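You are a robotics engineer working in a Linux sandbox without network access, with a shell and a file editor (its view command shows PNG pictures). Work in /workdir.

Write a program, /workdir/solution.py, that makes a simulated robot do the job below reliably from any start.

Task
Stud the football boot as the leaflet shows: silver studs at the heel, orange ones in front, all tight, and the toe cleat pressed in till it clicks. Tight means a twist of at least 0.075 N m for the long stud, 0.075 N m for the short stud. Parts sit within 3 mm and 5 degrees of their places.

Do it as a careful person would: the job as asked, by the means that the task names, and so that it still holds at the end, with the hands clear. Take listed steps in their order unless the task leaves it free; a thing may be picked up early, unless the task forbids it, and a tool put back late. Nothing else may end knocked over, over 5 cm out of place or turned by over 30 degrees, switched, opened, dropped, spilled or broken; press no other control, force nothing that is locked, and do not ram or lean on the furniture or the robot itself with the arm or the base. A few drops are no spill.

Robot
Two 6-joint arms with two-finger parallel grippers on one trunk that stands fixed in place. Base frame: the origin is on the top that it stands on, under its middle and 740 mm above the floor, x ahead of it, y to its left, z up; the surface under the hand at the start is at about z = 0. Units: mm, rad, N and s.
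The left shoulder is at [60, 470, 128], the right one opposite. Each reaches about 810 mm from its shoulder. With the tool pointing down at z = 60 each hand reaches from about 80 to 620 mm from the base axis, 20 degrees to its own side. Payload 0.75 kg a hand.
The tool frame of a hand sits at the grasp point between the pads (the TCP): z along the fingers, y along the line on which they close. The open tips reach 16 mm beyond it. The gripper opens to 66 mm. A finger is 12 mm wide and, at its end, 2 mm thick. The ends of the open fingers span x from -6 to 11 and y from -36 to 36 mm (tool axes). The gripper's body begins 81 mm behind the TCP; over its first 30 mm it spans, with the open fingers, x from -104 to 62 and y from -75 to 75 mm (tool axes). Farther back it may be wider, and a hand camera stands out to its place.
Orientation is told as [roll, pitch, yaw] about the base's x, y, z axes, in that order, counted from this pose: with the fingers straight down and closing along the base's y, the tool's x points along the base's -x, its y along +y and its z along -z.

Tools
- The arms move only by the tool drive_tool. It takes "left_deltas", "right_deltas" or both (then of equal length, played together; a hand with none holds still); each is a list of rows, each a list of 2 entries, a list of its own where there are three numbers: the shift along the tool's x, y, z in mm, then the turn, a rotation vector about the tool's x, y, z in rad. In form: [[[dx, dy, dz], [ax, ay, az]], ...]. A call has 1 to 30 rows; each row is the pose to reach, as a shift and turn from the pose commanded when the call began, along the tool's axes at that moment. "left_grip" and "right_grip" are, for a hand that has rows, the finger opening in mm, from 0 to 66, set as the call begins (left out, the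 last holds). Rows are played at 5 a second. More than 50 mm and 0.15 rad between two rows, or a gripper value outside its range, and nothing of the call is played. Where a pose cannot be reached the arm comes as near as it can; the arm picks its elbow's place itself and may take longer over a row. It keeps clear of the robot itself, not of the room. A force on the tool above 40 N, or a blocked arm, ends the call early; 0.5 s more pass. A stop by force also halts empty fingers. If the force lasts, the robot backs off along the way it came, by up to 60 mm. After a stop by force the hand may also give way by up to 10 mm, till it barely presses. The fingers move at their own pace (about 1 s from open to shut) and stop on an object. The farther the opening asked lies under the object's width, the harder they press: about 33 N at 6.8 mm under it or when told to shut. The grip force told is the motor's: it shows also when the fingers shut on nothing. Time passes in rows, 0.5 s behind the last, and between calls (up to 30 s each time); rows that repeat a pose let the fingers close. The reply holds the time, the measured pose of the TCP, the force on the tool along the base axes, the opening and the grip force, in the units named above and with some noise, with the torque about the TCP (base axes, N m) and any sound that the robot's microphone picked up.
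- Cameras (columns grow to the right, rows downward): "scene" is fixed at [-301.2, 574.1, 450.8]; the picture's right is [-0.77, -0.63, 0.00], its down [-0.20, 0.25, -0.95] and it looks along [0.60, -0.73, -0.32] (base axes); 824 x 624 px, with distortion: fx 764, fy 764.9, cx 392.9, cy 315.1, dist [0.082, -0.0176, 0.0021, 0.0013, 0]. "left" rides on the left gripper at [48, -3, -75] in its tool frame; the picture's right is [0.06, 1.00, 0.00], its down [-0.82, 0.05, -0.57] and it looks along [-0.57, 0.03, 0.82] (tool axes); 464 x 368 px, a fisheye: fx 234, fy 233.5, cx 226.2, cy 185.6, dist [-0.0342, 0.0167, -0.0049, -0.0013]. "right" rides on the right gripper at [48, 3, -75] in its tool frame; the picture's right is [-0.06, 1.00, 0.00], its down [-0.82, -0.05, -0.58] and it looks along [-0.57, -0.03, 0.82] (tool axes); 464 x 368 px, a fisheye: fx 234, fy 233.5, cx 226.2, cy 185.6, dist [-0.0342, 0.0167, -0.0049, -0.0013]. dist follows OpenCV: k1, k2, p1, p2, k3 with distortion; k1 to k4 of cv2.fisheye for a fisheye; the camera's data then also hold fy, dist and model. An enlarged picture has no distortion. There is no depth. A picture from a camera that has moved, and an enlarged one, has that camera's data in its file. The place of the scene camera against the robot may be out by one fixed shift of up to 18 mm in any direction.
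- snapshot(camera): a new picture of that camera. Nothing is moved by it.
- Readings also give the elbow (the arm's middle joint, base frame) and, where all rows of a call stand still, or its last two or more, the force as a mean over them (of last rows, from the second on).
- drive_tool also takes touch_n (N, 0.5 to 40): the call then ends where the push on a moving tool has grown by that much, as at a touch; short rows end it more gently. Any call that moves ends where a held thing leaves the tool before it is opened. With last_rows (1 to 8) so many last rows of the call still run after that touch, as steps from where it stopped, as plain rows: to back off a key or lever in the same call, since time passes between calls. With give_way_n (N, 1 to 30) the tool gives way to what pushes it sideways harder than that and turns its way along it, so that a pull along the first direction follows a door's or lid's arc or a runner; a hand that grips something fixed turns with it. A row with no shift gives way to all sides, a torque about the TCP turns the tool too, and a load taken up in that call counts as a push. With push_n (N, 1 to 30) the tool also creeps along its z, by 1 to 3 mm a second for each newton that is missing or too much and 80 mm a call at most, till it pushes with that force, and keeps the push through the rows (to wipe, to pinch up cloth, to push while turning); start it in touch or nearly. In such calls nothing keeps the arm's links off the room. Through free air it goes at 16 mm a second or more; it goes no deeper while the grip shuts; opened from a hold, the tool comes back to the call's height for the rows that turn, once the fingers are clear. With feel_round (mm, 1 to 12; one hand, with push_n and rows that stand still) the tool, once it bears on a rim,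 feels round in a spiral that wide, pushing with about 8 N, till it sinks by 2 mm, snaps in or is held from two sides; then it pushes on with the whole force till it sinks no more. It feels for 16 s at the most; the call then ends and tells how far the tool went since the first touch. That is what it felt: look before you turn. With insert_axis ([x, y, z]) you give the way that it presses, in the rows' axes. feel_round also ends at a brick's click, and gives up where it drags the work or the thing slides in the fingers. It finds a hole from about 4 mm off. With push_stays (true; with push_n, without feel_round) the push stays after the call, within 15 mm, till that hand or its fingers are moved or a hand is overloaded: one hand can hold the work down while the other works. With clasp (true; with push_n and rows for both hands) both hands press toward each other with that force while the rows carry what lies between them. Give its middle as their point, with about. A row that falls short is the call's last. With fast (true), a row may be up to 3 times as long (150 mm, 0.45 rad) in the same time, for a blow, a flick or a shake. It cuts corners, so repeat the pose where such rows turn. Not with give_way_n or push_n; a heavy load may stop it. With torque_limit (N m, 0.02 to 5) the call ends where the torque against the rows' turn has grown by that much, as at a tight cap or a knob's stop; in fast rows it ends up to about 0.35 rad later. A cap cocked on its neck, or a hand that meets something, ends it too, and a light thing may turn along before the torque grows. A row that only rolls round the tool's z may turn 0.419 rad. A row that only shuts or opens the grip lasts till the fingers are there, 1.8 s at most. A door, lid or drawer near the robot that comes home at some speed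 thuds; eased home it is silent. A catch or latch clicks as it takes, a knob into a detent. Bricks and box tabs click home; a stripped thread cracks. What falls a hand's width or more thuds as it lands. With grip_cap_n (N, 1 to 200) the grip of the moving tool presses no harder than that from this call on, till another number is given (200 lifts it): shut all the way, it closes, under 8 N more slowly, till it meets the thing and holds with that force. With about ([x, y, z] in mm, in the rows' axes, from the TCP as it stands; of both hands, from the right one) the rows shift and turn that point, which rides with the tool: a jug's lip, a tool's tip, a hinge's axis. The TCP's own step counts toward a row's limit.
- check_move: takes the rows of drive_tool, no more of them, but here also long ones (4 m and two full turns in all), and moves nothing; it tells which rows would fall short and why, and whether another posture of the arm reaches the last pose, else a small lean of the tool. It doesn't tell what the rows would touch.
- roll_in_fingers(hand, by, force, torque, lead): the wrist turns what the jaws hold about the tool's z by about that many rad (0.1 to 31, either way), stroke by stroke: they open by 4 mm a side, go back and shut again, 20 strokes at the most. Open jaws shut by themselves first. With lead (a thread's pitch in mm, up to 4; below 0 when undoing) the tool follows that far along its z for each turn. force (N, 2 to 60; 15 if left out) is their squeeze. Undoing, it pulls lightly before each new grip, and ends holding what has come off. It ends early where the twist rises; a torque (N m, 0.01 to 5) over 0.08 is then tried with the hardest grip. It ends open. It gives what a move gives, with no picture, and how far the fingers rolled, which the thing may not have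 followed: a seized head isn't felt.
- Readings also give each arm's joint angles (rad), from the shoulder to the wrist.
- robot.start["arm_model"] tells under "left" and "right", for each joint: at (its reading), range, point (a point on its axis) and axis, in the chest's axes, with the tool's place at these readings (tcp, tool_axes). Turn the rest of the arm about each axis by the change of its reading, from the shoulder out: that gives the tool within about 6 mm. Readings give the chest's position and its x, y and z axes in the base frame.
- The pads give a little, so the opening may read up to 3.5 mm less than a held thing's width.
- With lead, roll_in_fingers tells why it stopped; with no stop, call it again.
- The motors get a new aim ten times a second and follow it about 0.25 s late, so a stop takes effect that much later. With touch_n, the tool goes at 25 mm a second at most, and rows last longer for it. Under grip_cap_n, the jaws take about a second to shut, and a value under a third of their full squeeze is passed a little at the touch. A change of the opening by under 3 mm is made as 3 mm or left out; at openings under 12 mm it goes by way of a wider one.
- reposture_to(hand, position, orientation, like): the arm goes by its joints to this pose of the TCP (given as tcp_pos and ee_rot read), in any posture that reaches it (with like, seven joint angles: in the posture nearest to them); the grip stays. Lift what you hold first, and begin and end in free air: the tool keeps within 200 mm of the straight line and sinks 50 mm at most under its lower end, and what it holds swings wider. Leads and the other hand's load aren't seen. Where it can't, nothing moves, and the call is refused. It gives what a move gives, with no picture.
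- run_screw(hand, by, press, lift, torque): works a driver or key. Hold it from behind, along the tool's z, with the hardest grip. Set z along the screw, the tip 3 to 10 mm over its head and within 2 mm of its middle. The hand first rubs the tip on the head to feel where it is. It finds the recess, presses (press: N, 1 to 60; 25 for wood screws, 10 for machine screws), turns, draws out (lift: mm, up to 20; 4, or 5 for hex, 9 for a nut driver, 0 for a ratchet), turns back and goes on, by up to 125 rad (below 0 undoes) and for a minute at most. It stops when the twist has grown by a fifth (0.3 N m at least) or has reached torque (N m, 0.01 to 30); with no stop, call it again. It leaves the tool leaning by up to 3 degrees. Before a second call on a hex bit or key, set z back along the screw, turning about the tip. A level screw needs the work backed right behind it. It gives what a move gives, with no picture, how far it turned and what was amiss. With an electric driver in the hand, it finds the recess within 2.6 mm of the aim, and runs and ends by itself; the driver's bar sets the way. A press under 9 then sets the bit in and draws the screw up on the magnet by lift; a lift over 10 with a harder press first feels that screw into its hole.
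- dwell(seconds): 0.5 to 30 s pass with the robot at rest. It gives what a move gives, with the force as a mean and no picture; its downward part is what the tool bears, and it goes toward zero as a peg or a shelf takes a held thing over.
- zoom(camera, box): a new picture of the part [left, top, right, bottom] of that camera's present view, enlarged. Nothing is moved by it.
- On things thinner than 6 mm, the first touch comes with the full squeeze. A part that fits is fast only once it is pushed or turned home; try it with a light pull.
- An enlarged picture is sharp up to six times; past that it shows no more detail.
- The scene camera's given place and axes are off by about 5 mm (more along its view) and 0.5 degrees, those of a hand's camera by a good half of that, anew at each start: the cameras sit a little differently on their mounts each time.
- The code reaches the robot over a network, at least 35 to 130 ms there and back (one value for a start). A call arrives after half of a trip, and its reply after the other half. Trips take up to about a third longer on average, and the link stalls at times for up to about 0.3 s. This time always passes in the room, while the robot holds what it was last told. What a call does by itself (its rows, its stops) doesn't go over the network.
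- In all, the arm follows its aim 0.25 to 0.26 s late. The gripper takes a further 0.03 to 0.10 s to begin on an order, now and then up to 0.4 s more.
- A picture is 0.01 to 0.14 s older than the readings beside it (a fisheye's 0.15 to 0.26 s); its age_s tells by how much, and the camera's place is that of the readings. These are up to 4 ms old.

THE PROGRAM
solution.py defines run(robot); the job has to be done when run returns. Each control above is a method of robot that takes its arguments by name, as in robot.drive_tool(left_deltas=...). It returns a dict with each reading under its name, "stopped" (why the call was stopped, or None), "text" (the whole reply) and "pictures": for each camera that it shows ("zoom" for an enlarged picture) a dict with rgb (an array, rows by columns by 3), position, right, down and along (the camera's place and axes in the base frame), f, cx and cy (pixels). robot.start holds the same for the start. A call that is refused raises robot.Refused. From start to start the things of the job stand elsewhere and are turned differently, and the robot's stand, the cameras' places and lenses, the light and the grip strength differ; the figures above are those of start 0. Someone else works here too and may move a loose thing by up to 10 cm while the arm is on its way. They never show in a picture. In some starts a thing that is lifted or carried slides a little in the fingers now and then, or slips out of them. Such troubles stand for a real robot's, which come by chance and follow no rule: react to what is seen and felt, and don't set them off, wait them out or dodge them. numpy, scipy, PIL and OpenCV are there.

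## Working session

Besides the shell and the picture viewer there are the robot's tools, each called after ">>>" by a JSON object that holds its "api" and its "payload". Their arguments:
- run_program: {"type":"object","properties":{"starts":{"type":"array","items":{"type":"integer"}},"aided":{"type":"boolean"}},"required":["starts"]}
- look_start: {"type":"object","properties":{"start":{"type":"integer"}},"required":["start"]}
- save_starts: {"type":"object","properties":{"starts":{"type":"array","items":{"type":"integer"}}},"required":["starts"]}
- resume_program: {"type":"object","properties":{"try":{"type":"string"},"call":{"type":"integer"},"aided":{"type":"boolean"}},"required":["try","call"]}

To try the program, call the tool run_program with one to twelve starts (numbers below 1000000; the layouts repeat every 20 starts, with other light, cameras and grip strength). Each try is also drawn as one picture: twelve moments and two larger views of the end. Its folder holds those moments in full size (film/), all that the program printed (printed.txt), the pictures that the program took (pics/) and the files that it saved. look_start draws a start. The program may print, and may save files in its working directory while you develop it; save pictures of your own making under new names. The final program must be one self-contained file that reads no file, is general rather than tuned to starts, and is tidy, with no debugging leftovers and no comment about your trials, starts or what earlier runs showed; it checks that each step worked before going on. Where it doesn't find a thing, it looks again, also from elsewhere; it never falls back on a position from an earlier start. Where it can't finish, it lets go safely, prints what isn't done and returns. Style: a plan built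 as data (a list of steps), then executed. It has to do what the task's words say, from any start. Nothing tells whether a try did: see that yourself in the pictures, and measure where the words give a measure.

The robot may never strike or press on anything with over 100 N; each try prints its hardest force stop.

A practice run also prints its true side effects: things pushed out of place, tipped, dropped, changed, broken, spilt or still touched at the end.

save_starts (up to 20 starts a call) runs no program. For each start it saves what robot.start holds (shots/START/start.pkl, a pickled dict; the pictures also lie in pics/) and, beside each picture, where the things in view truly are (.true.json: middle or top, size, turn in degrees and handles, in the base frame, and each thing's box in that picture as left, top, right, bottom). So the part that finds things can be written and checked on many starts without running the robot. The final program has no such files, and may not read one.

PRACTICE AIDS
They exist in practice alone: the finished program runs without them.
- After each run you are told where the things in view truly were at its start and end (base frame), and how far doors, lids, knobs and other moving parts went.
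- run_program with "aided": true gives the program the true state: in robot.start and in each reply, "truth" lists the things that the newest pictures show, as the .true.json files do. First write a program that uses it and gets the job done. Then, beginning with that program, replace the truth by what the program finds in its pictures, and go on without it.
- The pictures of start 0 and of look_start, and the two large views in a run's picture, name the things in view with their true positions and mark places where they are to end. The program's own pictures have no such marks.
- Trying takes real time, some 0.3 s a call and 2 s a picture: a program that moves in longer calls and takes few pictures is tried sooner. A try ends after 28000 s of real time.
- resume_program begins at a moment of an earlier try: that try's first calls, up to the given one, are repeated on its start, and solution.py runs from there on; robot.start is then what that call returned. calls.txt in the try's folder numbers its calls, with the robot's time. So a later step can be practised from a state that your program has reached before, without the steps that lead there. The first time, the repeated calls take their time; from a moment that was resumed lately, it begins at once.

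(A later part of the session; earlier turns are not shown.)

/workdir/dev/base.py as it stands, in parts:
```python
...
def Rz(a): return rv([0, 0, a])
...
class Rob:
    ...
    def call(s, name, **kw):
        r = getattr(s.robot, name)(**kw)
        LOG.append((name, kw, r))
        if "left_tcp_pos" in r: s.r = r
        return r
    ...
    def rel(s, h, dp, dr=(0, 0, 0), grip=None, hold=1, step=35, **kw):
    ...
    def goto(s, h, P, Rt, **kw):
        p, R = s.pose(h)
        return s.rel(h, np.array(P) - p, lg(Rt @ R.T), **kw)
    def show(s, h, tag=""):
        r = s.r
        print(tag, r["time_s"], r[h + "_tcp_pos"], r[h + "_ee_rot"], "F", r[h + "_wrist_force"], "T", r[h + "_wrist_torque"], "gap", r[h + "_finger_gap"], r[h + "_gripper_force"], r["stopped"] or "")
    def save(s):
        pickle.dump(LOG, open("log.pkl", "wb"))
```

View /workdir/pics/m.png

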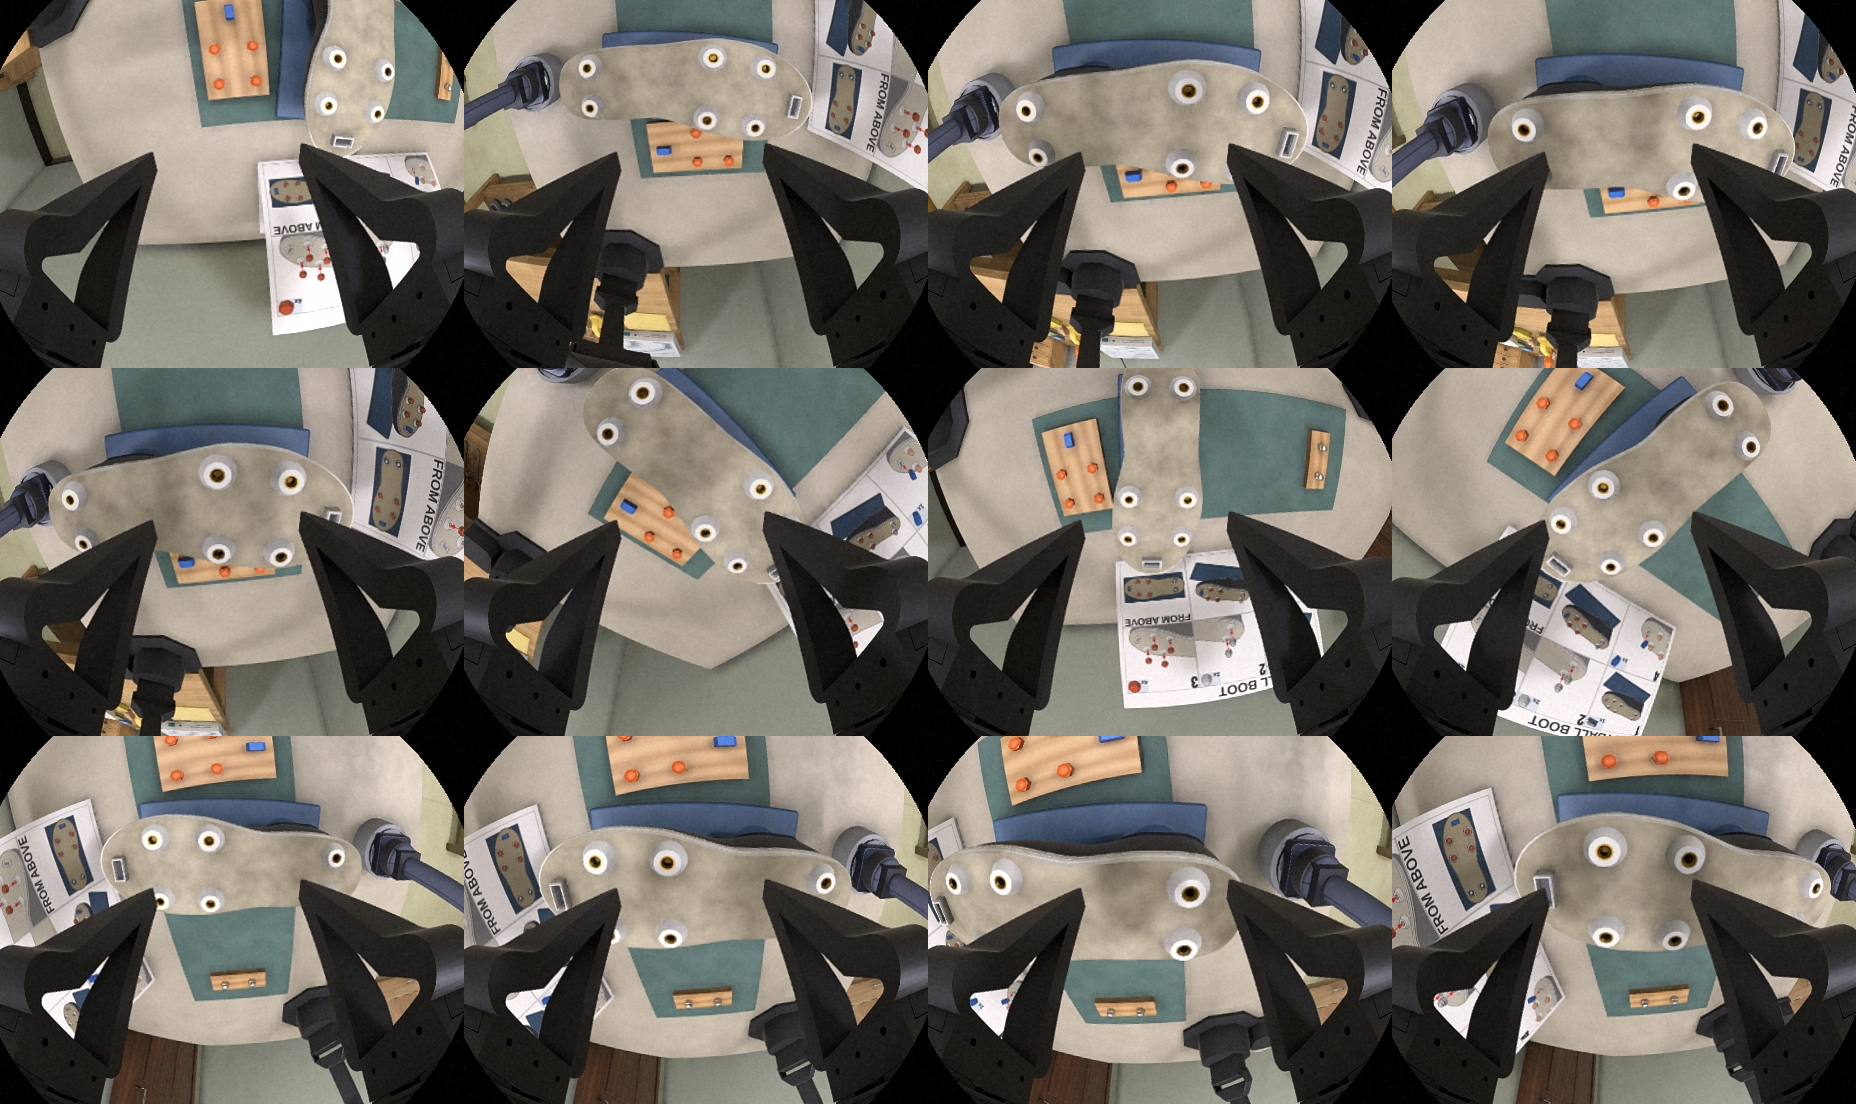

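```bash
cd /workdir; cat > dev/kin.py <<'EOF'
import numpy as np
from scipy.spatial.transform import Rotation as Rot
R0 = np.diag([-1.0, 1.0, -1.0])
def rv(v): return Rot.from_rotvec(v).as_matrix()
def lg(R): return Rot.from_matrix(R).as_rotvec()
J6=[0,1,3,4,5,6]
class Kin:
    def __init__(s, start, h):
        m = start["arm_model"][h]
        C = np.array(start["chest axes"]).T; c = np.array(start["chest position"])
        s.at = np.array(m["at"])[J6]; s.pt = np.array(m["point"])[J6] @ C.T + c; s.ax = np.array(m["axis"])[J6] @ C.T
        s.ax /= np.linalg.norm(s.ax,axis=1)[:,None]
        s.tcp = C @ np.array(m["tcp"]) + c
        u,_,vt = np.linalg.svd(C @ np.array(m["tool_axes"]).T); s.R = u@vt
    def fk(s, q, jac=False):
        R = np.eye(3); t = np.zeros(3); P=[];A=[]
        for i in range(6):
            P.append(R@s.pt[i]+t); A.append(R@s.ax[i])
            Ri = rv(s.ax[i]*(q[i]-s.at[i]))
            t = t + R@(s.pt[i]-Ri@s.pt[i]); R = R@Ri
        p = R@s.tcp+t
        if jac:
            P=np.array(P);A=np.array(A)
            return p, R@s.R, np.vstack([np.cross(A,p-P).T, A.T]), P, A
        return p, R@s.R
    def ik(s, p, R, q):
        q=np.array(q,float)
        for _ in range(30):
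            p1,R1,J,_,_=s.fk(q,True)
            e=np.r_[p-p1, lg(R@R1.T)]
            if np.abs(e).max()<1e-6: break
            q+=np.clip(np.linalg.solve(J,e),-.3,.3)
        return q
EOF
cat > dev/a1.py <<'EOF'
import pickle,sys
sys.path.insert(0,'dev')
from kin import *
np.set_printoptions(precision=1,suppress=True,linewidth=200)
L=pickle.load(open('runs/005_start9/log.pkl','rb'))
h='right'
K=Kin(L[0][2],h)
def pose(r): return np.array(r[h+'_tcp_pos']), Rot.from_euler('xyz',r[h+'_ee_rot']).as_matrix()@R0
p,R=pose(L[0][2])
for n,kw,r in L[1:]:
    if n!='drive_tool' or h+'_deltas' not in kw: continue
    d,a=kw[h+'_deltas'][-1]
    p=p+R@np.array(d); R=R@rv(a)
    q=np.array(r[h+'_joint angles'])[J6]
    qc=K.ik(p,R,q)
    pm,Rm,J,_,_=K.fk(q,True)
    J[:3]/=1000
    tau=J.T@np.r_[r[h+'_wrist_force'],r[h+'_wrist_torque']]
    print(p, 'fkerr',pm-pose(r)[0],'dq mrad',(qc-q)*1000,'tau*10',tau*10)
EOF
python3 dev/a1.py; python3 -c "
from PIL import Image
import glob
fs=sorted(glob.glob('runs/005_start9/pics/*_zoom.png'))
W=Image.new('RGB',(464*3,464))
for i,f in enumerate([fs[3],fs[9],fs[10]]): W.paste(Image.open(f),((i%4)*464,(i//4)*368))
W.save('pics/m.png')"
```

```text
[257.8 -30.  300. ] fkerr [-0.1  0.   0.7] dq mrad [   8.3  271.4 -349.6    2.4  260.4   60.3] tau*10 [ 2.6 -3.2  5.9  0.7 12.9  0. ]
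[256.9 -13.3 256.7] fkerr [ 0.7 -0.2 -0. ] dq mrad [  5.9   4.2 -65.6   5.1  28.9  57.7] tau*10 [  1.2 -10.4 -27.5   0.2 -25.7  -0.2]
[228.4   3.7 246.2] fkerr [ 0.3 -0.   0. ] dq mrad [  4.5   8.5 -66.8   2.8  26.   56.8] tau*10 [ -0.5  -8.1 -31.    0.3 -28.6  -0.3]
[288.2  -8.9 235.1] fkerr [-0.2  0.3  0.4] dq mrad [  0.6  33.2 -53.2   0.6  26.3  46.2] tau*10 [ 6.1 15.3 31.8  1.9 26.9  0.6]
[230.7 -23.3 279.1] fkerr [ 0.1  0.4 -0.3] dq mrad [  7.1   6.9 -65.8   3.   30.9  52.2] tau*10 [ -0.8 -11.6 -32.4   0.1 -29.1  -0. ]
[236.  -29.2 314.3] fkerr [-0.1  0.3 -0.3] dq mrad [   1.    73.8 -132.9    6.3   61.9   54.9] tau*10 [-2.2  2.4 13.8 -0.6 19.4  0.1]
[258.8 -55.6 278. ] fkerr [-0.3  0.5  0.4] dq mrad [  1.4 -17.1 -18.4   5.5   7.9  49.9] tau*10 [ -0.7  -1.2 -27.    0.1 -25.9   0.1]
[254.9 -61.  293.3] fkerr [-0.2 -0.2  0.3] dq mrad [  9.9 -14.6 -20.3   1.    8.3  54.2] tau*10 [  5.2  -7.6 -30.3   2.  -24.9   0.3]
[253.2 -58.6 242.7] fkerr [0.  0.1 0.5] dq mrad [ 15.8 -11.6 -26.3   0.3  14.2  58.4] tau*10 [ -0.7  -6.3 -29.2  -0.5 -20.7   0.4]
[174.3 -42.7 213.3] fkerr [-0.1  0.4 -0.1] dq mrad [ 10.7   4.6 -46.3   0.3  19.9  56.8] tau*10 [ -4.8  -6.1 -28.6  -1.9 -18.   -0.3]
[316.1 -59.6 212.2] fkerr [-0.2  0.   0.2] dq mrad [ 0.9  9.4 -7.   2.   4.8 49.9] tau*10 [ 2.2  4.9 26.4  1.5 20.6  0. ]
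[258.  -55.7 258.1] fkerr [0.  0.1 0.3] dq mrad [  8.7 -12.2 -41.9   4.9  24.3  57.5] tau*10 [-1.5 18.8 11.  -0.1 -2.  -0.4]
[259.  -55.7 258.1] fkerr [ 0.2  0.1 -0.3] dq mrad [  6.7 -10.4 -43.9   4.9  25.5  55.5] tau*10 [ 0.7 17.6  8.7  0.5 -3.7 -0.1]
[260.  -55.8 258.1] fkerr [ 0.1  0.1 -0.5] dq mrad [  5.7  -8.5 -39.9   4.9  19.6  53.5] tau*10 [ 1.  17.2 14.4  0.   2.2  0.5]
[261.  -55.8 258.1] fkerr [0.3 0.3 0.6] dq mrad [  7.7  -4.6 -33.9   4.9  17.8  54.5] tau*10 [ 2.1 17.3 15.7  0.7  3.4  0. ]
[262.  -55.9 258.1] fkerr [ 0.6 -0.   0.4] dq mrad [  7.7  -2.7 -37.    4.9  19.   54.5] tau*10 [ 5.5 15.4 13.7  1.2  2.6  0.1]
[263.  -55.9 258.1] fkerr [-0.2  0.3  0.3] dq mrad [  6.8  -0.7 -36.1   2.9  16.1  54.5] tau*10 [ 5.3 13.4 15.5  2.   5.1  0.3]
[264.  -56.  258.1] fkerr [-0.1  0.5  0.1] dq mrad [  6.8   1.2 -34.3   2.8  15.3  53.5] tau*10 [ 1.9 13.5 17.4  0.4  7.1  0.1]
[263.  -55.9 258.1] fkerr [-0.2  0.5 -0.2] dq mrad [  8.8  -0.7 -31.2   2.9  14.1  55.5] tau*10 [ 0.9 11.   7.1 -0.  -0.4  0.1]
[262.  -55.9 258.1] fkerr [-0.2  0.5 -0.3] dq mrad [ 10.7  -2.6 -28.1   2.9  13.   57.5] tau*10 [-6.3  0.9 -8.6 -3.  -9.   0. ]
[261.  -55.8 258.1] fkerr [-0.5  0.5  0.5] dq mrad [ 10.7  -2.6 -25.    2.9  11.8  59.5] tau*10 [ -4.1  -4.3 -19.5  -2.2 -15.7  -0.2]
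[260.  -55.8 258.1] fkerr [0.  0.3 0.2] dq mrad [ 11.7  -4.5 -27.    2.9  10.7  61.5] tau*10 [  0.5  -6.3 -27.3  -0.2 -21.1  -0.2]
[259.  -55.7 258.1] fkerr [0.5 0.  0.2] dq mrad [ 13.7  -6.3 -23.9   2.9   9.5  62.5] tau*10 [ -4.6  -7.4 -26.6  -2.4 -19.6  -0.2]
[258.  -55.7 258.1] fkerr [-0.3  0.5 -0.2] dq mrad [  9.7  -8.2 -27.    2.9  10.4  58.5] tau*10 [ -2.5  -4.9 -28.2  -1.4 -22.8  -0.4]
[257.  -55.6 258.1] fkerr [0.1 0.1 0.6] dq mrad [ 11.7  -8.1 -24.    3.    9.3  60.5] tau*10 [ -0.7  -2.7 -19.1  -0.7 -15.6  -0.4]
[256.  -55.6 258.1] fkerr [ 0.4 -0.2  0.6] dq mrad [ 12.7  -9.9 -24.1   3.   10.2  61.5] tau*10 [  0.5  -6.4 -29.3  -0.3 -22.7  -0.2]
[256.1 -54.6 258.1] fkerr [0.1 0.1 0.4] dq mrad [ 11.6  -5.5 -31.2   3.   12.9  60.3] tau*10 [ -5.5   1.6 -11.8  -2.6 -11.8   0.1]
[256.1 -53.6 258.1] fkerr [ 0.3 -0.   0.5] dq mrad [ 12.4  -0.  -38.3   3.   15.6  61.2] tau*10 [-0.8  3.2 -5.6 -0.2 -6.4 -0.2]
[256.2 -52.6 258.1] fkerr [-0.5  0.2  0.1] dq mrad [ 11.2   4.5 -45.5   3.   18.3  62. ] tau*10 [-2.  15.6 16.8 -1.1  6.2 -0.1]
[256.2 -51.6 258.1] fkerr [ 0.4 -0.3 -0.2] dq mrad [ 12.    9.  -40.9   3.   17.1  60.8] tau*10 [-5.1 10.7 18.  -2.5  9.4 -0.1]
[256.2 -50.6 258.2] fkerr [ 0.2  0.2 -0. ] dq mrad [ 10.9  13.6 -41.2   3.   18.9  59.7] tau*10 [ 2.7 15.9 23.8  0.5 12.2 -0.4]
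[256.3 -49.6 258.2] fkerr [ 0.3 -0.  -0.1] dq mrad [ 10.7  18.1 -46.6   3.   21.7  59.5] tau*10 [ 4.4 20.  26.3  1.6 12.1  0.6]
[256.2 -50.6 258.2] fkerr [ 0.2 -0.1 -0.3] dq mrad [  9.9  13.6 -38.2   3.   16.9  58.7] tau*10 [ 0.3 15.6 24.5 -0.  13.  -0. ]
[256.2 -51.6 258.2] fkerr [ 0.3  0.3 -0.4] dq mrad [  9.    9.  -30.9   3.   14.1  57.8] tau*10 [ -0.7  -6.  -13.6  -0.4  -9.    0.4]
[256.2 -52.6 258.1] fkerr [ 0.3  0.3 -0.3] dq mrad [  8.2   4.5 -23.7   3.   11.4  57. ] tau*10 [  2.9  -9.3 -19.4   1.  -12.3   0.3]
[256.1 -53.6 258.1] fkerr [0.2 0.5 0. ] dq mrad [  7.4   0.  -19.5   3.    8.7  56.2] tau*10 [ -2.6 -11.5 -24.9  -1.1 -16.3   0.5]
[256.1 -54.6 258.1] fkerr [ 0.5  0.4 -0.1] dq mrad [  7.6  -4.4 -22.4   3.   11.1  55.3] tau*10 [  2.2  -7.2 -25.1   0.7 -18.5   0.4]
[256.  -55.6 258.1] fkerr [-0.1 -0.   0.3] dq mrad [  6.7  -6.8 -24.4   3.   10.4  54.5] tau*10 [  1.3  -8.3 -27.6   0.3 -19.9   0.2]
[256.  -56.6 258.1] fkerr [-0.5  0.6  0. ] dq mrad [  5.9 -11.2 -26.4   3.   12.8  54.6] tau*10 [  2.7 -10.1 -30.5   0.9 -21.6   0. ]
[255.9 -57.6 258.1] fkerr [ 0.3  0.1 -0.1] dq mrad [  9.  -15.6 -24.4   3.   12.2  55.8] tau*10 [ -1.   -4.7 -30.2  -0.5 -24.3   0.6]
[255.9 -57.6 259.1] fkerr [0.2 0.1 0.6] dq mrad [  9.  -12.5 -29.6   3.   16.3  55.8] tau*10 [ 0.7 13.2 -0.2 -0.  -9.   0.1]
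[255.9 -57.6 260.1] fkerr [0.2 0.  0. ] dq mrad [  9.  -11.4 -34.7   3.   18.4  55.8] tau*10 [ 0.7 12.2 -0.3  0.2 -8.9  0.4]
[255.9 -57.6 261.1] fkerr [ 0.2  0.4 -0.1] dq mrad [  9.  -10.3 -37.9   3.   17.4  55.8] tau*10 [ 2.8 22.2 13.5  1.  -2.   0.5]
[255.9 -57.7 262.1] fkerr [-0.3  0.3  0.5] dq mrad [  9.   -7.1 -38.2   3.   17.6  55.8] tau*10 [ 0.4 20.3 15.4  0.2  1.   0.5]
[255.9 -57.7 263.1] fkerr [-0.2  0.1  0. ] dq mrad [  9.   -6.  -38.5   3.   16.7  55.8] tau*10 [ 2.5 12.7 11.4  1.1  1.9  0.2]
[255.8 -57.7 264.1] fkerr [ 0.1  0.2 -0.3] dq mrad [  9.   -4.8 -38.8   3.   17.8  55.8] tau*10 [-1.8 17.5 14.4 -1.   2.   0.1]
[255.8 -57.8 265.1] fkerr [-0.1  0.4  0.4] dq mrad [  9.   -2.5 -37.2   3.   16.   55.8] tau*10 [-2.4 15.7 13.7 -0.8  2.1  0.1]
[255.8 -57.8 266.1] fkerr [-0.2  0.4 -0. ] dq mrad [  9.   -1.3 -40.7   3.   19.2  55.9] tau*10 [-2.  20.2 15.7 -1.   1.2  0.5]
[255.8 -57.8 265.1] fkerr [-0.2  0.3  0.1] dq mrad [  9.   -2.5 -33.2   3.   13.   55.8] tau*10 [ 4.4 18.3 14.4  1.8  1.3  0.4]
[255.8 -57.7 264.1] fkerr [-0.1  0.3 -0.1] dq mrad [  9.   -3.8 -27.8   3.    8.8  55.8] tau*10 [ -1.6  -0.7 -17.   -0.9 -14.5   0.4]
[255.9 -57.7 263.1] fkerr [-0.1  0.4 -0.2] dq mrad [  9.   -5.  -22.4   3.    7.7  55.8] tau*10 [  0.3  -8.  -24.9   0.1 -17.7  -0.2]
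[255.9 -57.7 262.1] fkerr [-0.3  0.1 -0. ] dq mrad [  9.   -4.2 -21.    3.    7.5  55.8] tau*10 [  3.9  -8.6 -26.2   1.7 -18.4   0.3]
[255.9 -57.7 261.1] fkerr [-0.2  0.4  0.1] dq mrad [  9.   -5.4 -16.7   3.    6.4  55.8] tau*10 [  3.6  -7.4 -24.2   1.6 -17.4   0.2]
[255.9 -57.7 260.1] fkerr [ 0.7 -0.  -0.1] dq mrad [ 11.   -6.6 -17.4   3.    6.2  55.8] tau*10 [ -1.   -9.1 -24.9  -0.5 -16.8   0.4]
[255.9 -57.6 259.1] fkerr [ 0.8  0.  -0.1] dq mrad [ 11.   -7.7 -19.2   3.    9.1  55.8] tau*10 [  0.7  -5.5 -23.6   0.3 -17.9   0.6]
[255.9 -57.6 258.1] fkerr [ 0.6 -0.5  0.2] dq mrad [ 11.   -6.8 -21.    3.   10.1  55.8] tau*10 [  3.1 -10.2 -27.8   0.9 -18.8   0. ]
[255.9 -57.6 257.1] fkerr [ 0.7 -0.2  0.4] dq mrad [ 11.   -7.9 -15.9   3.    8.   55.8] tau*10 [  1.5  -7.9 -25.9   0.5 -18.3   0.2]
[255.9 -57.6 256.1] fkerr [0.5 0.1 0.2] dq mrad [ 11.   -9.  -17.8   3.    9.   55.7] tau*10 [  1.7  -9.1 -28.6   0.6 -20.1   0.3]
[255.9 -57.6 255.1] fkerr [ 0.4 -0.1 -0.3] dq mrad [ 11.1 -10.  -15.7   3.    6.9  55.7] tau*10 [  4.4 -10.  -26.8   1.9 -18.1   0.1]
[255.9 -57.6 254.1] fkerr [ 0.6 -0.1  0.5] dq mrad [ 11.1  -9.  -19.7   3.    7.9  55.7] tau*10 [  0.1  -0.4 -14.3   0.2 -12.    0. ]
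```

View /workdir/pics/m.png

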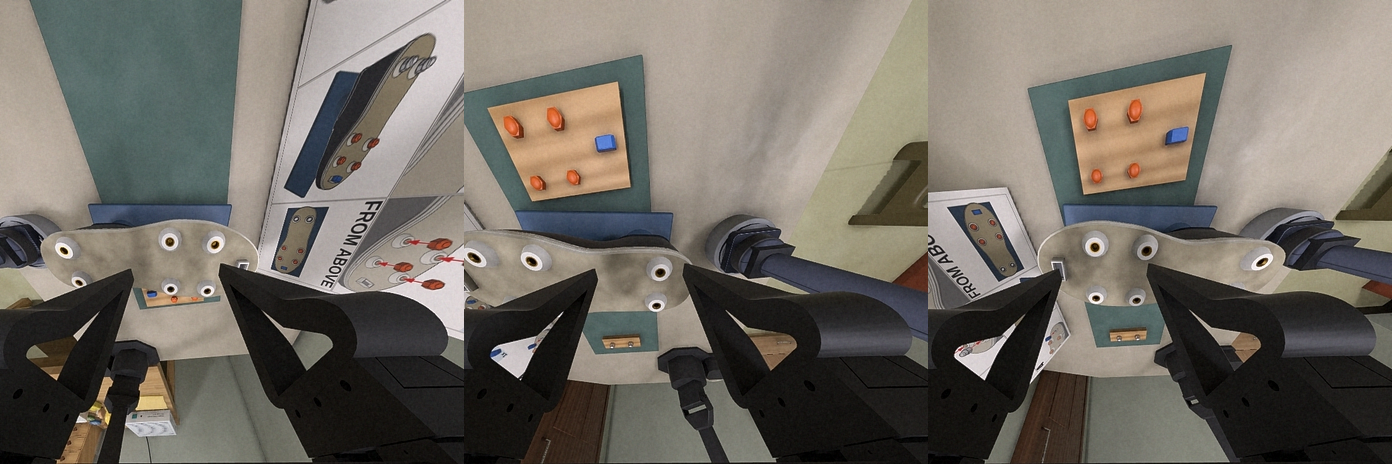

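```bash
cd /workdir; cat > dev/cam.py <<'EOF'
import numpy as np, cv2
class Cam:
    def __init__(s, pic):
        s.rgb = np.asarray(pic["rgb"]); s.f = pic["f"]; s.fy = pic.get("fy", s.f); s.cx = pic["cx"]; s.cy = pic["cy"]
        s.model = pic.get("model"); s.k = np.array(pic.get("dist", [0]*5), float)
        u,_,vt = np.linalg.svd(np.array([pic["right"], pic["down"], pic["along"]], float).T)
        s.R = u @ vt; s.p = np.array(pic["position"], float)
    def pix(s, X):
        X = np.asarray(X, float); x, y, z = X[...,0], X[...,1], X[...,2]
        if s.model == "fisheye":
            r = np.hypot(x, y) + 1e-9; t = np.arctan2(r, z); t2 = t*t; k = s.k
            d = t * (1 + t2*(k[0] + t2*(k[1] + t2*(k[2] + t2*k[3])))) / r
            a, b = x*d, y*d
        else:
            a, b = x/z, y/z
            if s.model:
                k1,k2,p1,p2,k3 = s.k; r2 = a*a+b*b; g = 1+r2*(k1+r2*(k2+r2*k3))
                a, b = a*g+2*p1*a*b+p2*(r2+2*a*a), b*g+p1*(r2+2*b*b)+2*p2*a*b
        return np.stack([s.f*a+s.cx, s.fy*b+s.cy], -1)
    def ray(s, uv):
        uv = np.asarray(uv, float).reshape(-1,1,2); K = np.array([[s.f,0,s.cx],[0,s.fy,s.cy],[0,0,1.]])
        n = cv2.fisheye.undistortPoints(uv, K, s.k) if s.model=="fisheye" else cv2.undistortPoints(uv, K, s.k)
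        d = np.c_[n.reshape(-1,2), np.ones(len(uv))]
        return d/np.linalg.norm(d,axis=1)[:,None]
    def plane(s, R, t, xs, ys, z=0.0):
        """picture resampled on plane z of a frame with X_cam = R X + t"""
        g = np.stack(np.broadcast_arrays(xs[None,:], ys[:,None], z), -1)
        uv = s.pix(g @ R.T + t).astype(np.float32)
        return cv2.remap(s.rgb, uv[...,0], uv[...,1], cv2.INTER_LINEAR)
EOF
cat > dev/a2.py <<'EOF'
import pickle,sys
sys.path.insert(0,'dev')
from kin import *
from cam import *
L=pickle.load(open('runs/005_start9/log.pkl','rb'))
ims=[]
for n,kw,r in L[1:]:
    if n!='snapshot': continue
    c=Cam(r['pictures']['right'])
    R=c.R.T; t=-R@c.p
    im=c.plane(R,t,np.arange(100,420,.6),np.arange(60,-120,-.6),158.)
    ims.append(im)
ims.append(ims[0]*0)
W=np.vstack([np.hstack(ims[i:i+3]) for i in range(0,12,3)])
cv2.imwrite('pics/m.png',W[...,::-1])
print(r.keys())
EOF
python3 dev/a2.py
```

```text
dict_keys(['stopped', 'text', 'time_s', 'left_tcp_pos', 'left_ee_rot', 'left_wrist_force', 'left_wrist_torque', 'left_finger_gap', 'left_gripper_force', 'left_joint angles', 'left_elbow', 'right_tcp_pos', 'right_ee_rot', 'right_wrist_force', 'right_wrist_torque', 'right_finger_gap', 'right_gripper_force', 'right_joint angles', 'right_elbow', "right joints allow a turn about the tool's z of", 'chest position', 'chest axes', 'pictures'])
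```

View /workdir/pics/m.png

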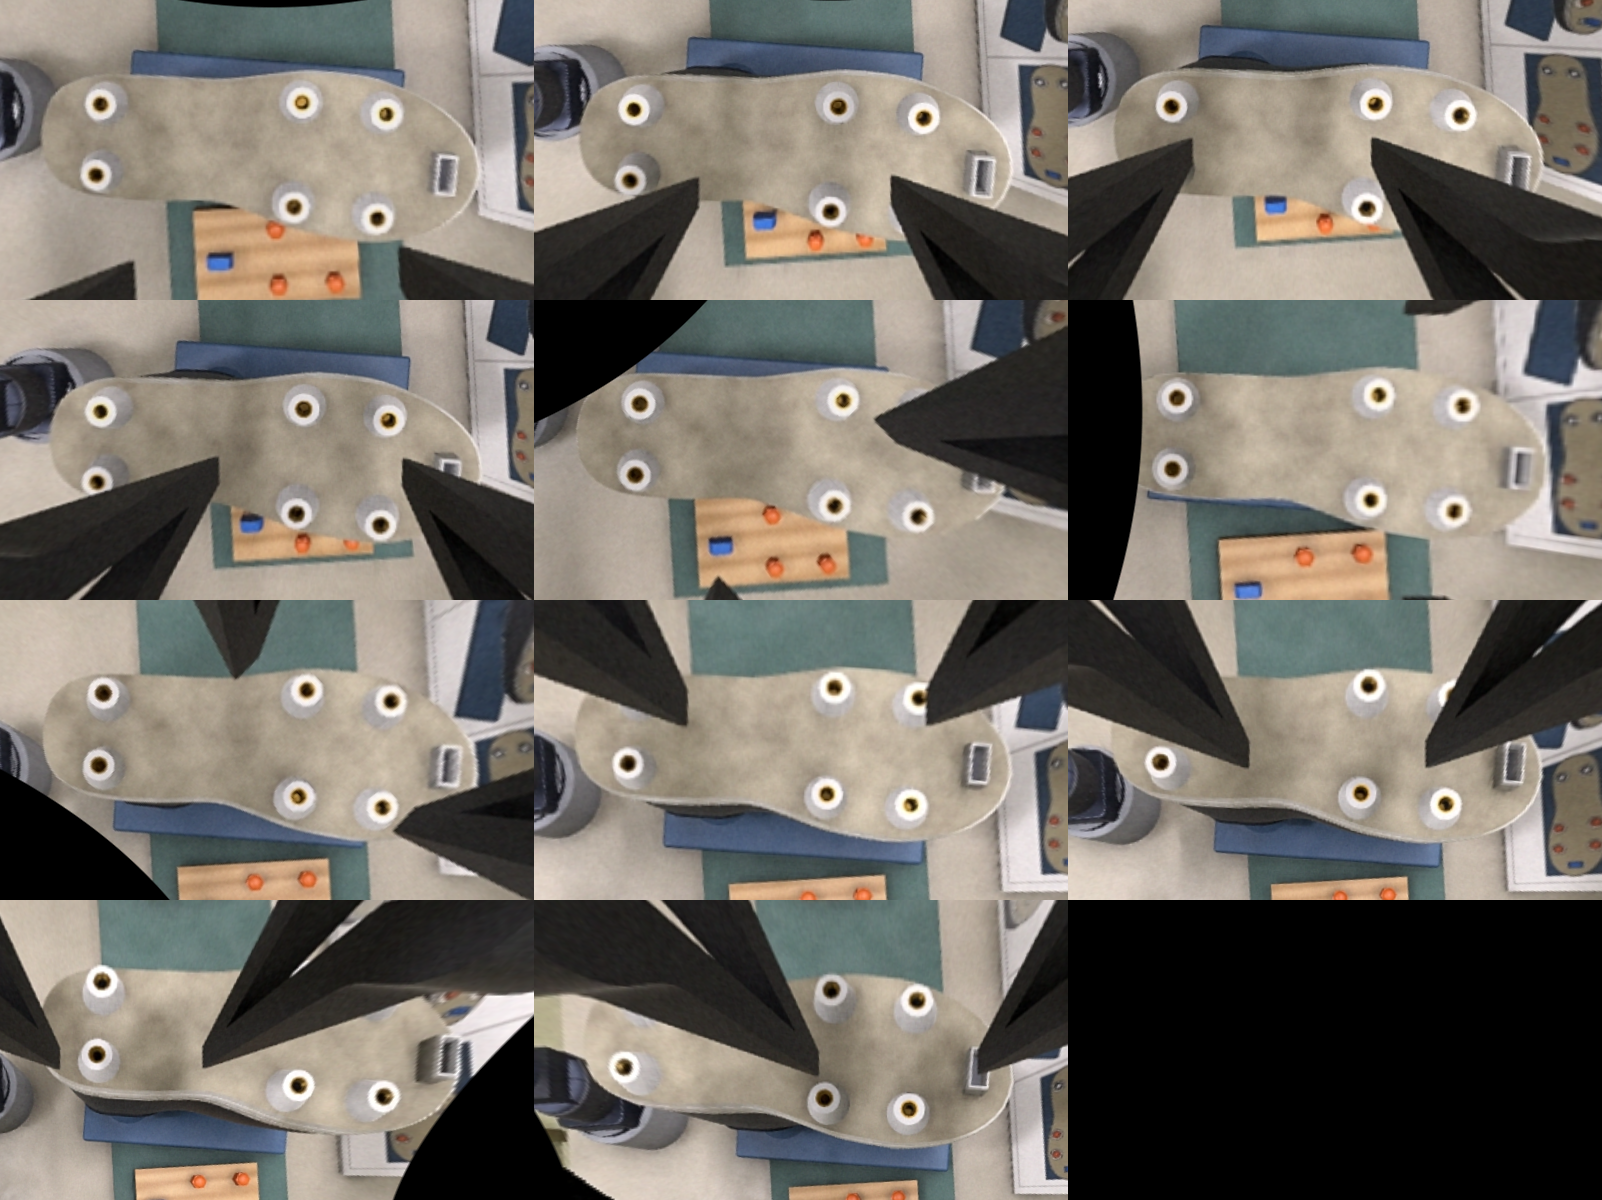

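```bash
cd /workdir; cat > dev/det.py <<'EOF'
import numpy as np, cv2
from scipy import ndimage as ndi
def ring_peaks(im, res, n=14):
    b = im[...,2].astype(np.float32)
    k = int(9/res); yy,xx = np.mgrid[-k:k+1,-k:k+1]*res; rr=np.hypot(xx,yy); an=np.arctan2(yy,xx)
    def mean(m): return cv2.filter2D(b,-1,(m/m.sum()).astype(np.float32),borderType=cv2.BORDER_REPLICATE)
    core = mean(rr<3.5)
    ring = np.min([mean((rr>5.6)&(rr<7.8)&(np.cos(an-a)>0.87)) for a in np.arange(8)*np.pi/4],0)
    s = (ring-core)/(ring+core+30)
    pk = (s==cv2.dilate(s,np.ones((2*k+1,2*k+1))))&(s>0.15)
    y,x=np.nonzero(pk); o=np.argsort(-s[y,x])[:n]
    return np.c_[x[o],y[o]], s[y[o],x[o]]
def ring_fit(c, R, t, X):
    X=np.array(X,float)
    an=np.arange(48)*2*np.pi/48; u=np.c_[np.cos(an),np.sin(an),0*an]; rs=np.arange(1.5,8.01,.1)
    b=c.rgb[...,2].astype(np.float32)
    for it in range(3):
        uv=c.pix((X+u[:,None]*rs[None,:,None])@R.T+t).astype(np.float32)
        p=cv2.remap(b,uv[...,0],uv[...,1],cv2.INTER_LINEAR)
        hi=np.median(p[:,(rs>6.2)&(rs<7.3)],1); lo=np.median(p[:,rs<3.5])
        mid=(hi+lo)/2
        below=(p<mid[:,None])&(rs<6.8)
        i=len(rs)-1-np.argmax(below[:,::-1],1); i=np.minimum(i,len(rs)-2)
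        a=p[np.arange(48),i]; bb=p[np.arange(48),i+1]
        r=rs[i]+.1*np.clip((mid-a)/(bb-a+1e-6),0,1)
        A=np.c_[u[:,:2],np.ones(48)]; w=np.ones(48)
        for _ in range(4):
            s=np.linalg.lstsq(A*w[:,None],r*w,rcond=None)[0]; e=r-A@s; w=1/np.sqrt(1+(e/.2)**2)
        X[:2]+=s[:2]
    return X,s[2],np.median(np.abs(e))
EOF
cat > dev/a3.py <<'EOF'
import pickle,sys
sys.path.insert(0,'dev')
from kin import *
from cam import *
from det import *
from scipy.optimize import least_squares
np.set_printoptions(precision=2,suppress=True,linewidth=200)
L=pickle.load(open('runs/005_start9/log.pkl','rb'))
G=np.array([[160,-2,158],[158,-45,158],[281,-1,158],[276,-63,158],[332,-8,158],[326,-70,158.]])
obs=[];cams=[];rs=[]
for n,kw,r in L[1:]:
    if n!='snapshot': continue
    c=Cam(r['pictures']['right'])
    R=c.R.T; t=-R@c.p
    im=c.plane(R,t,np.arange(100,420,.8),np.arange(60,-120,-.8),158.)
    pk,s=ring_peaks(im,.8)
    P=np.c_[100+pk[:,0]*.8,60-pk[:,1]*.8,158+0*s]
    o=[]
    for X,sc in zip(P,s):
        j=np.argmin(np.linalg.norm(G-X,axis=1))
        if np.linalg.norm(G[j]-X)<15:
            X,rad,e=ring_fit(c,R,t,X)
            o.append((j,round(float(sc),2),round(rad,2),round(e,2)))
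            if e<.15 and sc>.3: obs.append((len(cams),j,c.pix(R@X+t)))
        else: o.append(('x',round(float(sc),2)))
    print([tuple(map(lambda v: v if isinstance(v,str) else float(v),x)) for x in o]); cams.append(c); rs.append(r)
N=len(cams)
def f(x):
    S=x[:18].reshape(6,3); D=x[18:].reshape(N,6); e=[]
    for i,j,uv in obs:
        c=cams[i]; Rc=rv(D[i,3:])@c.R
        e+=list((c.pix(Rc.T@(S[j]-c.p-D[i,:3]))-uv)/.15)
    return np.r_[e,D[:,:3].ravel()/4,D[:,3:].ravel()/.04]
s=least_squares(f,np.r_[G.ravel(),np.zeros(6*N)],x_scale='jac')
S=s.x[:18].reshape(6,3); D=s.x[18:].reshape(N,6)
print('rms px',np.sqrt(np.mean(s.fun[:2*len(obs)]**2))*.15)
print(S)
c0=S.mean(0); u,_,vt=np.linalg.svd(S-c0); ex=(S[4]+S[5]-S[0]-S[1]); ez=vt[2]*np.sign(vt[2,2]); ex-=ez*(ex@ez); ex/=np.linalg.norm(ex)
print((S-(S[0]+S[1])/2)@np.c_[ex,np.cross(ez,ex),ez], ez)
for d,r in zip(D,rs): print(d[:3],np.degrees(d[3:]),r['right_joint angles'])
EOF
python3 dev/a3.py
```

```text
[(1.0, 0.79, 4.39, 0.06), (0.0, 0.78, 4.49, 0.04), (5.0, 0.75, 4.39, 0.05), (3.0, 0.73, 4.61, 0.05), (4.0, 0.65, 4.34, 0.04), (2.0, 0.57, 4.62, 0.04), ('x', 0.17), ('x', 0.17)]
[(0.0, 0.82, 4.33, 0.05), (1.0, 0.79, 4.53, 0.1), (3.0, 0.79, 4.82, 0.06), (2.0, 0.76, 4.92, 0.04), (4.0, 0.76, 4.71, 0.05), ('x', 0.19), ('x', 0.17), ('x', 0.17)]
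[(0.0, 0.82, 4.66, 0.05), (3.0, 0.74, 4.76, 0.12), (4.0, 0.73, 4.87, 0.06), (2.0, 0.71, 4.64, 0.05), ('x', 0.21), ('x', 0.19), ('x', 0.16), ('x', 0.15)]
[(3.0, 0.8, 4.79, 0.05), (5.0, 0.77, 4.87, 0.07), (0.0, 0.75, 4.2, 0.06), (2.0, 0.73, 4.94, 0.05), (4.0, 0.73, 4.65, 0.05), (1.0, 0.7, 4.37, 0.07), ('x', 0.18), ('x', 0.16)]
[(1.0, 0.83, 4.79, 0.05), (0.0, 0.77, 4.86, 0.02), (3.0, 0.73, 4.51, 0.05), (5.0, 0.73, 4.61, 0.1), (2.0, 0.68, 4.45, 0.04), ('x', 0.2), ('x', 0.19), ('x', 0.18)]
[(1.0, 0.82, 4.75, 0.04), (0.0, 0.76, 4.77, 0.05), (3.0, 0.75, 4.28, 0.04), (4.0, 0.69, 4.5, 0.1), (2.0, 0.69, 4.34, 0.06), (5.0, 0.68, 4.44, 0.12)]
[(1.0, 0.84, 4.84, 0.04), (0.0, 0.8, 4.94, 0.05), (2.0, 0.78, 4.55, 0.05), (4.0, 0.77, 4.52, 0.03), (5.0, 0.7, 4.51, 0.04), (3.0, 0.67, 4.63, 0.05), ('x', 0.22), ('x', 0.19)]
[(1.0, 0.81, 4.73, 0.1), (3.0, 0.75, 4.53, 0.05), (2.0, 0.75, 4.58, 0.04), (5.0, 0.65, 4.31, 0.06), (4.0, 0.2, 3.98, 0.22)]
[(1.0, 0.77, 4.92, 0.06), (3.0, 0.77, 4.62, 0.04), (2.0, 0.76, 4.83, 0.05), (5.0, 0.73, 4.63, 0.06)]
[(1.0, 0.81, 5.01, 0.05), (3.0, 0.76, 4.88, 0.05), (0.0, 0.75, 5.02, 0.07), (5.0, 0.74, 4.93, 0.05), ('x', 0.27), ('x', 0.26)]
[(3.0, 0.8, 5.04, 0.04), (2.0, 0.77, 5.06, 0.09), (4.0, 0.77, 4.91, 0.05), (5.0, 0.75, 4.82, 0.05), (1.0, 0.66, 4.86, 0.08)]
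rms px 0.04073315157928315
[[165.75  -0.44 169.  ]
 [162.49 -40.7  167.97]
 [280.04   0.06 169.38]
 [275.26 -59.46 168.  ]
 [327.41  -6.68 169.5 ]
 [322.61 -66.18 168.09]]
[[ -0.35  20.2    0.03]
 [  0.35 -20.2   -0.03]
 [113.33  31.91  -0.07]
 [114.42 -27.81  -0.03]
 [161.14  29.85   0.01]
 [162.2  -29.85   0.02]] [-0.   -0.02  1.  ]Traceback (most recent call last):
  File "/workdir/dev/a3.py", line 40, in <module>
    for d,r in zip(D,rs): print(d[:3],np.degrees(d[3:]),r['right_joint angles'])
                                                        ~^^^^^^^^^^^^^^^^^^^^^^
KeyError: 'right_joint angles'
```

```bash
cd /workdir; sed -i "s/,r\['right_joint angles'\])/)/" dev/a3.py; python3 dev/a3.py | tail -11; python3 -c "
import pickle
L=pickle.load(open('runs/005_start9/log.pkl','rb'))
print([ (n,list(r.keys()),r['text']) for n,k,r in L[3:5]])"
```

```text
[ 0.73  0.9  -1.37] [-0.02  0.13 -0.25]
[-0.78  1.74  0.13] [-0.16 -0.02 -0.55]
[ 0.29 -0.28  1.12] [-0.15  0.18 -0.56]
[-1.64  2.77  0.85] [-0.03  0.19 -0.55]
[-0.59  0.52 -0.5 ] [-0.08 -0.23 -0.61]
[-0.65 -1.17 -1.86] [ 0.28  0.09 -0.6 ]
[-1.19 -0.38 -0.66] [ 0.19 -0.08 -0.53]
[ 0.75 -0.39 -1.05] [ 0.08  0.18 -0.64]
[ 0.92 -0.36  0.63] [ 0.08  0.22 -0.55]
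[ 3.19 -5.21  1.84] [ 0.47  0.12 -0.55]
[-1.03  1.85  0.88] [ 0.22  0.33 -0.51]
[('snapshot', ['stopped', 'text', 'taken', 'pictures'], 'taken'), ('zoom', ['stopped', 'text', '0.58 times; it has an f, cx and cy of its own', 'pictures'], '0.58 times; it has an f, cx and cy of its own')]
```

```bash
cd /workdir; cat > dev/e2.py <<'EOF'
def run(robot):
    b = Rob(robot)
    np.set_printoptions(precision=1,suppress=True,linewidth=200)
    T = robot.start["truth"]
    K = {h: Kin(robot.start, h) for h in ("left", "right")}
    def jq(h): return np.array(b.r[h+"_joint angles"])[J6]
    def jmove(h, dq):
        q = jq(h); p0,Ra = K[h].fk(q); p1,Rb = K[h].fk(q+dq)
        b.rel(h, p1-p0, lg(Rb@Ra.T), hold=1)
        return jq(h)-q
    for h, name, sg in (("left", "long stud", 1), ("right", "short stud", -1)):
        c = np.array([t["centre"] for t in T if t["name"] == name][0])
        p,_ = b.pose(h)
        b.goto(h, [c[0], c[1]+sg*30, 290], Rz(-sg*1.0) @ R0)
        for z in (220, 110):
            b.goto(h, [c[0], c[1]+sg*30, z], Rz(-sg*1.0) @ R0)
            d = np.array([.03,.04,-.06,.04,.04,.05])
            jmove(h, d)
            for s in (-1, 1, -1):
                print(h, z, s, "2b mrad", (np.abs(d)-np.abs(jmove(h, s*d)))*1000)
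            b.call("snapshot", camera=h)
        b.goto(h, [c[0], c[1], 110], Rz(-sg*1.57) @ R0); b.show(h)
        b.call("snapshot", camera=h)
        b.rel(h, [0,0,-35]); b.show(h)
        for g in (66, 30, 16, 0):
            b.rel(h, [0,0,0], grip=g); b.show(h)
            b.call("snapshot", camera=h)
            b.call("zoom", camera=h, box=[176, 100, 276, 200])
        p,_ = b.pose(h)
        from_scene = Cam(robot.start["pictures"]["scene"])
        u = from_scene.pix(from_scene.R.T@(p-[0,0,25]-from_scene.p))
        try: b.call("zoom", camera="scene", box=[int(max(0,u[0]-60)), int(max(0,u[1]-45)), int(min(824,u[0]+60)), int(min(624,u[1]+45))])
        except robot.Refused as e: print(e)
    b.save()
EOF
cat dev/base.py dev/kin.py dev/cam.py dev/e2.py > solution.py
```

```text
(no output)
```

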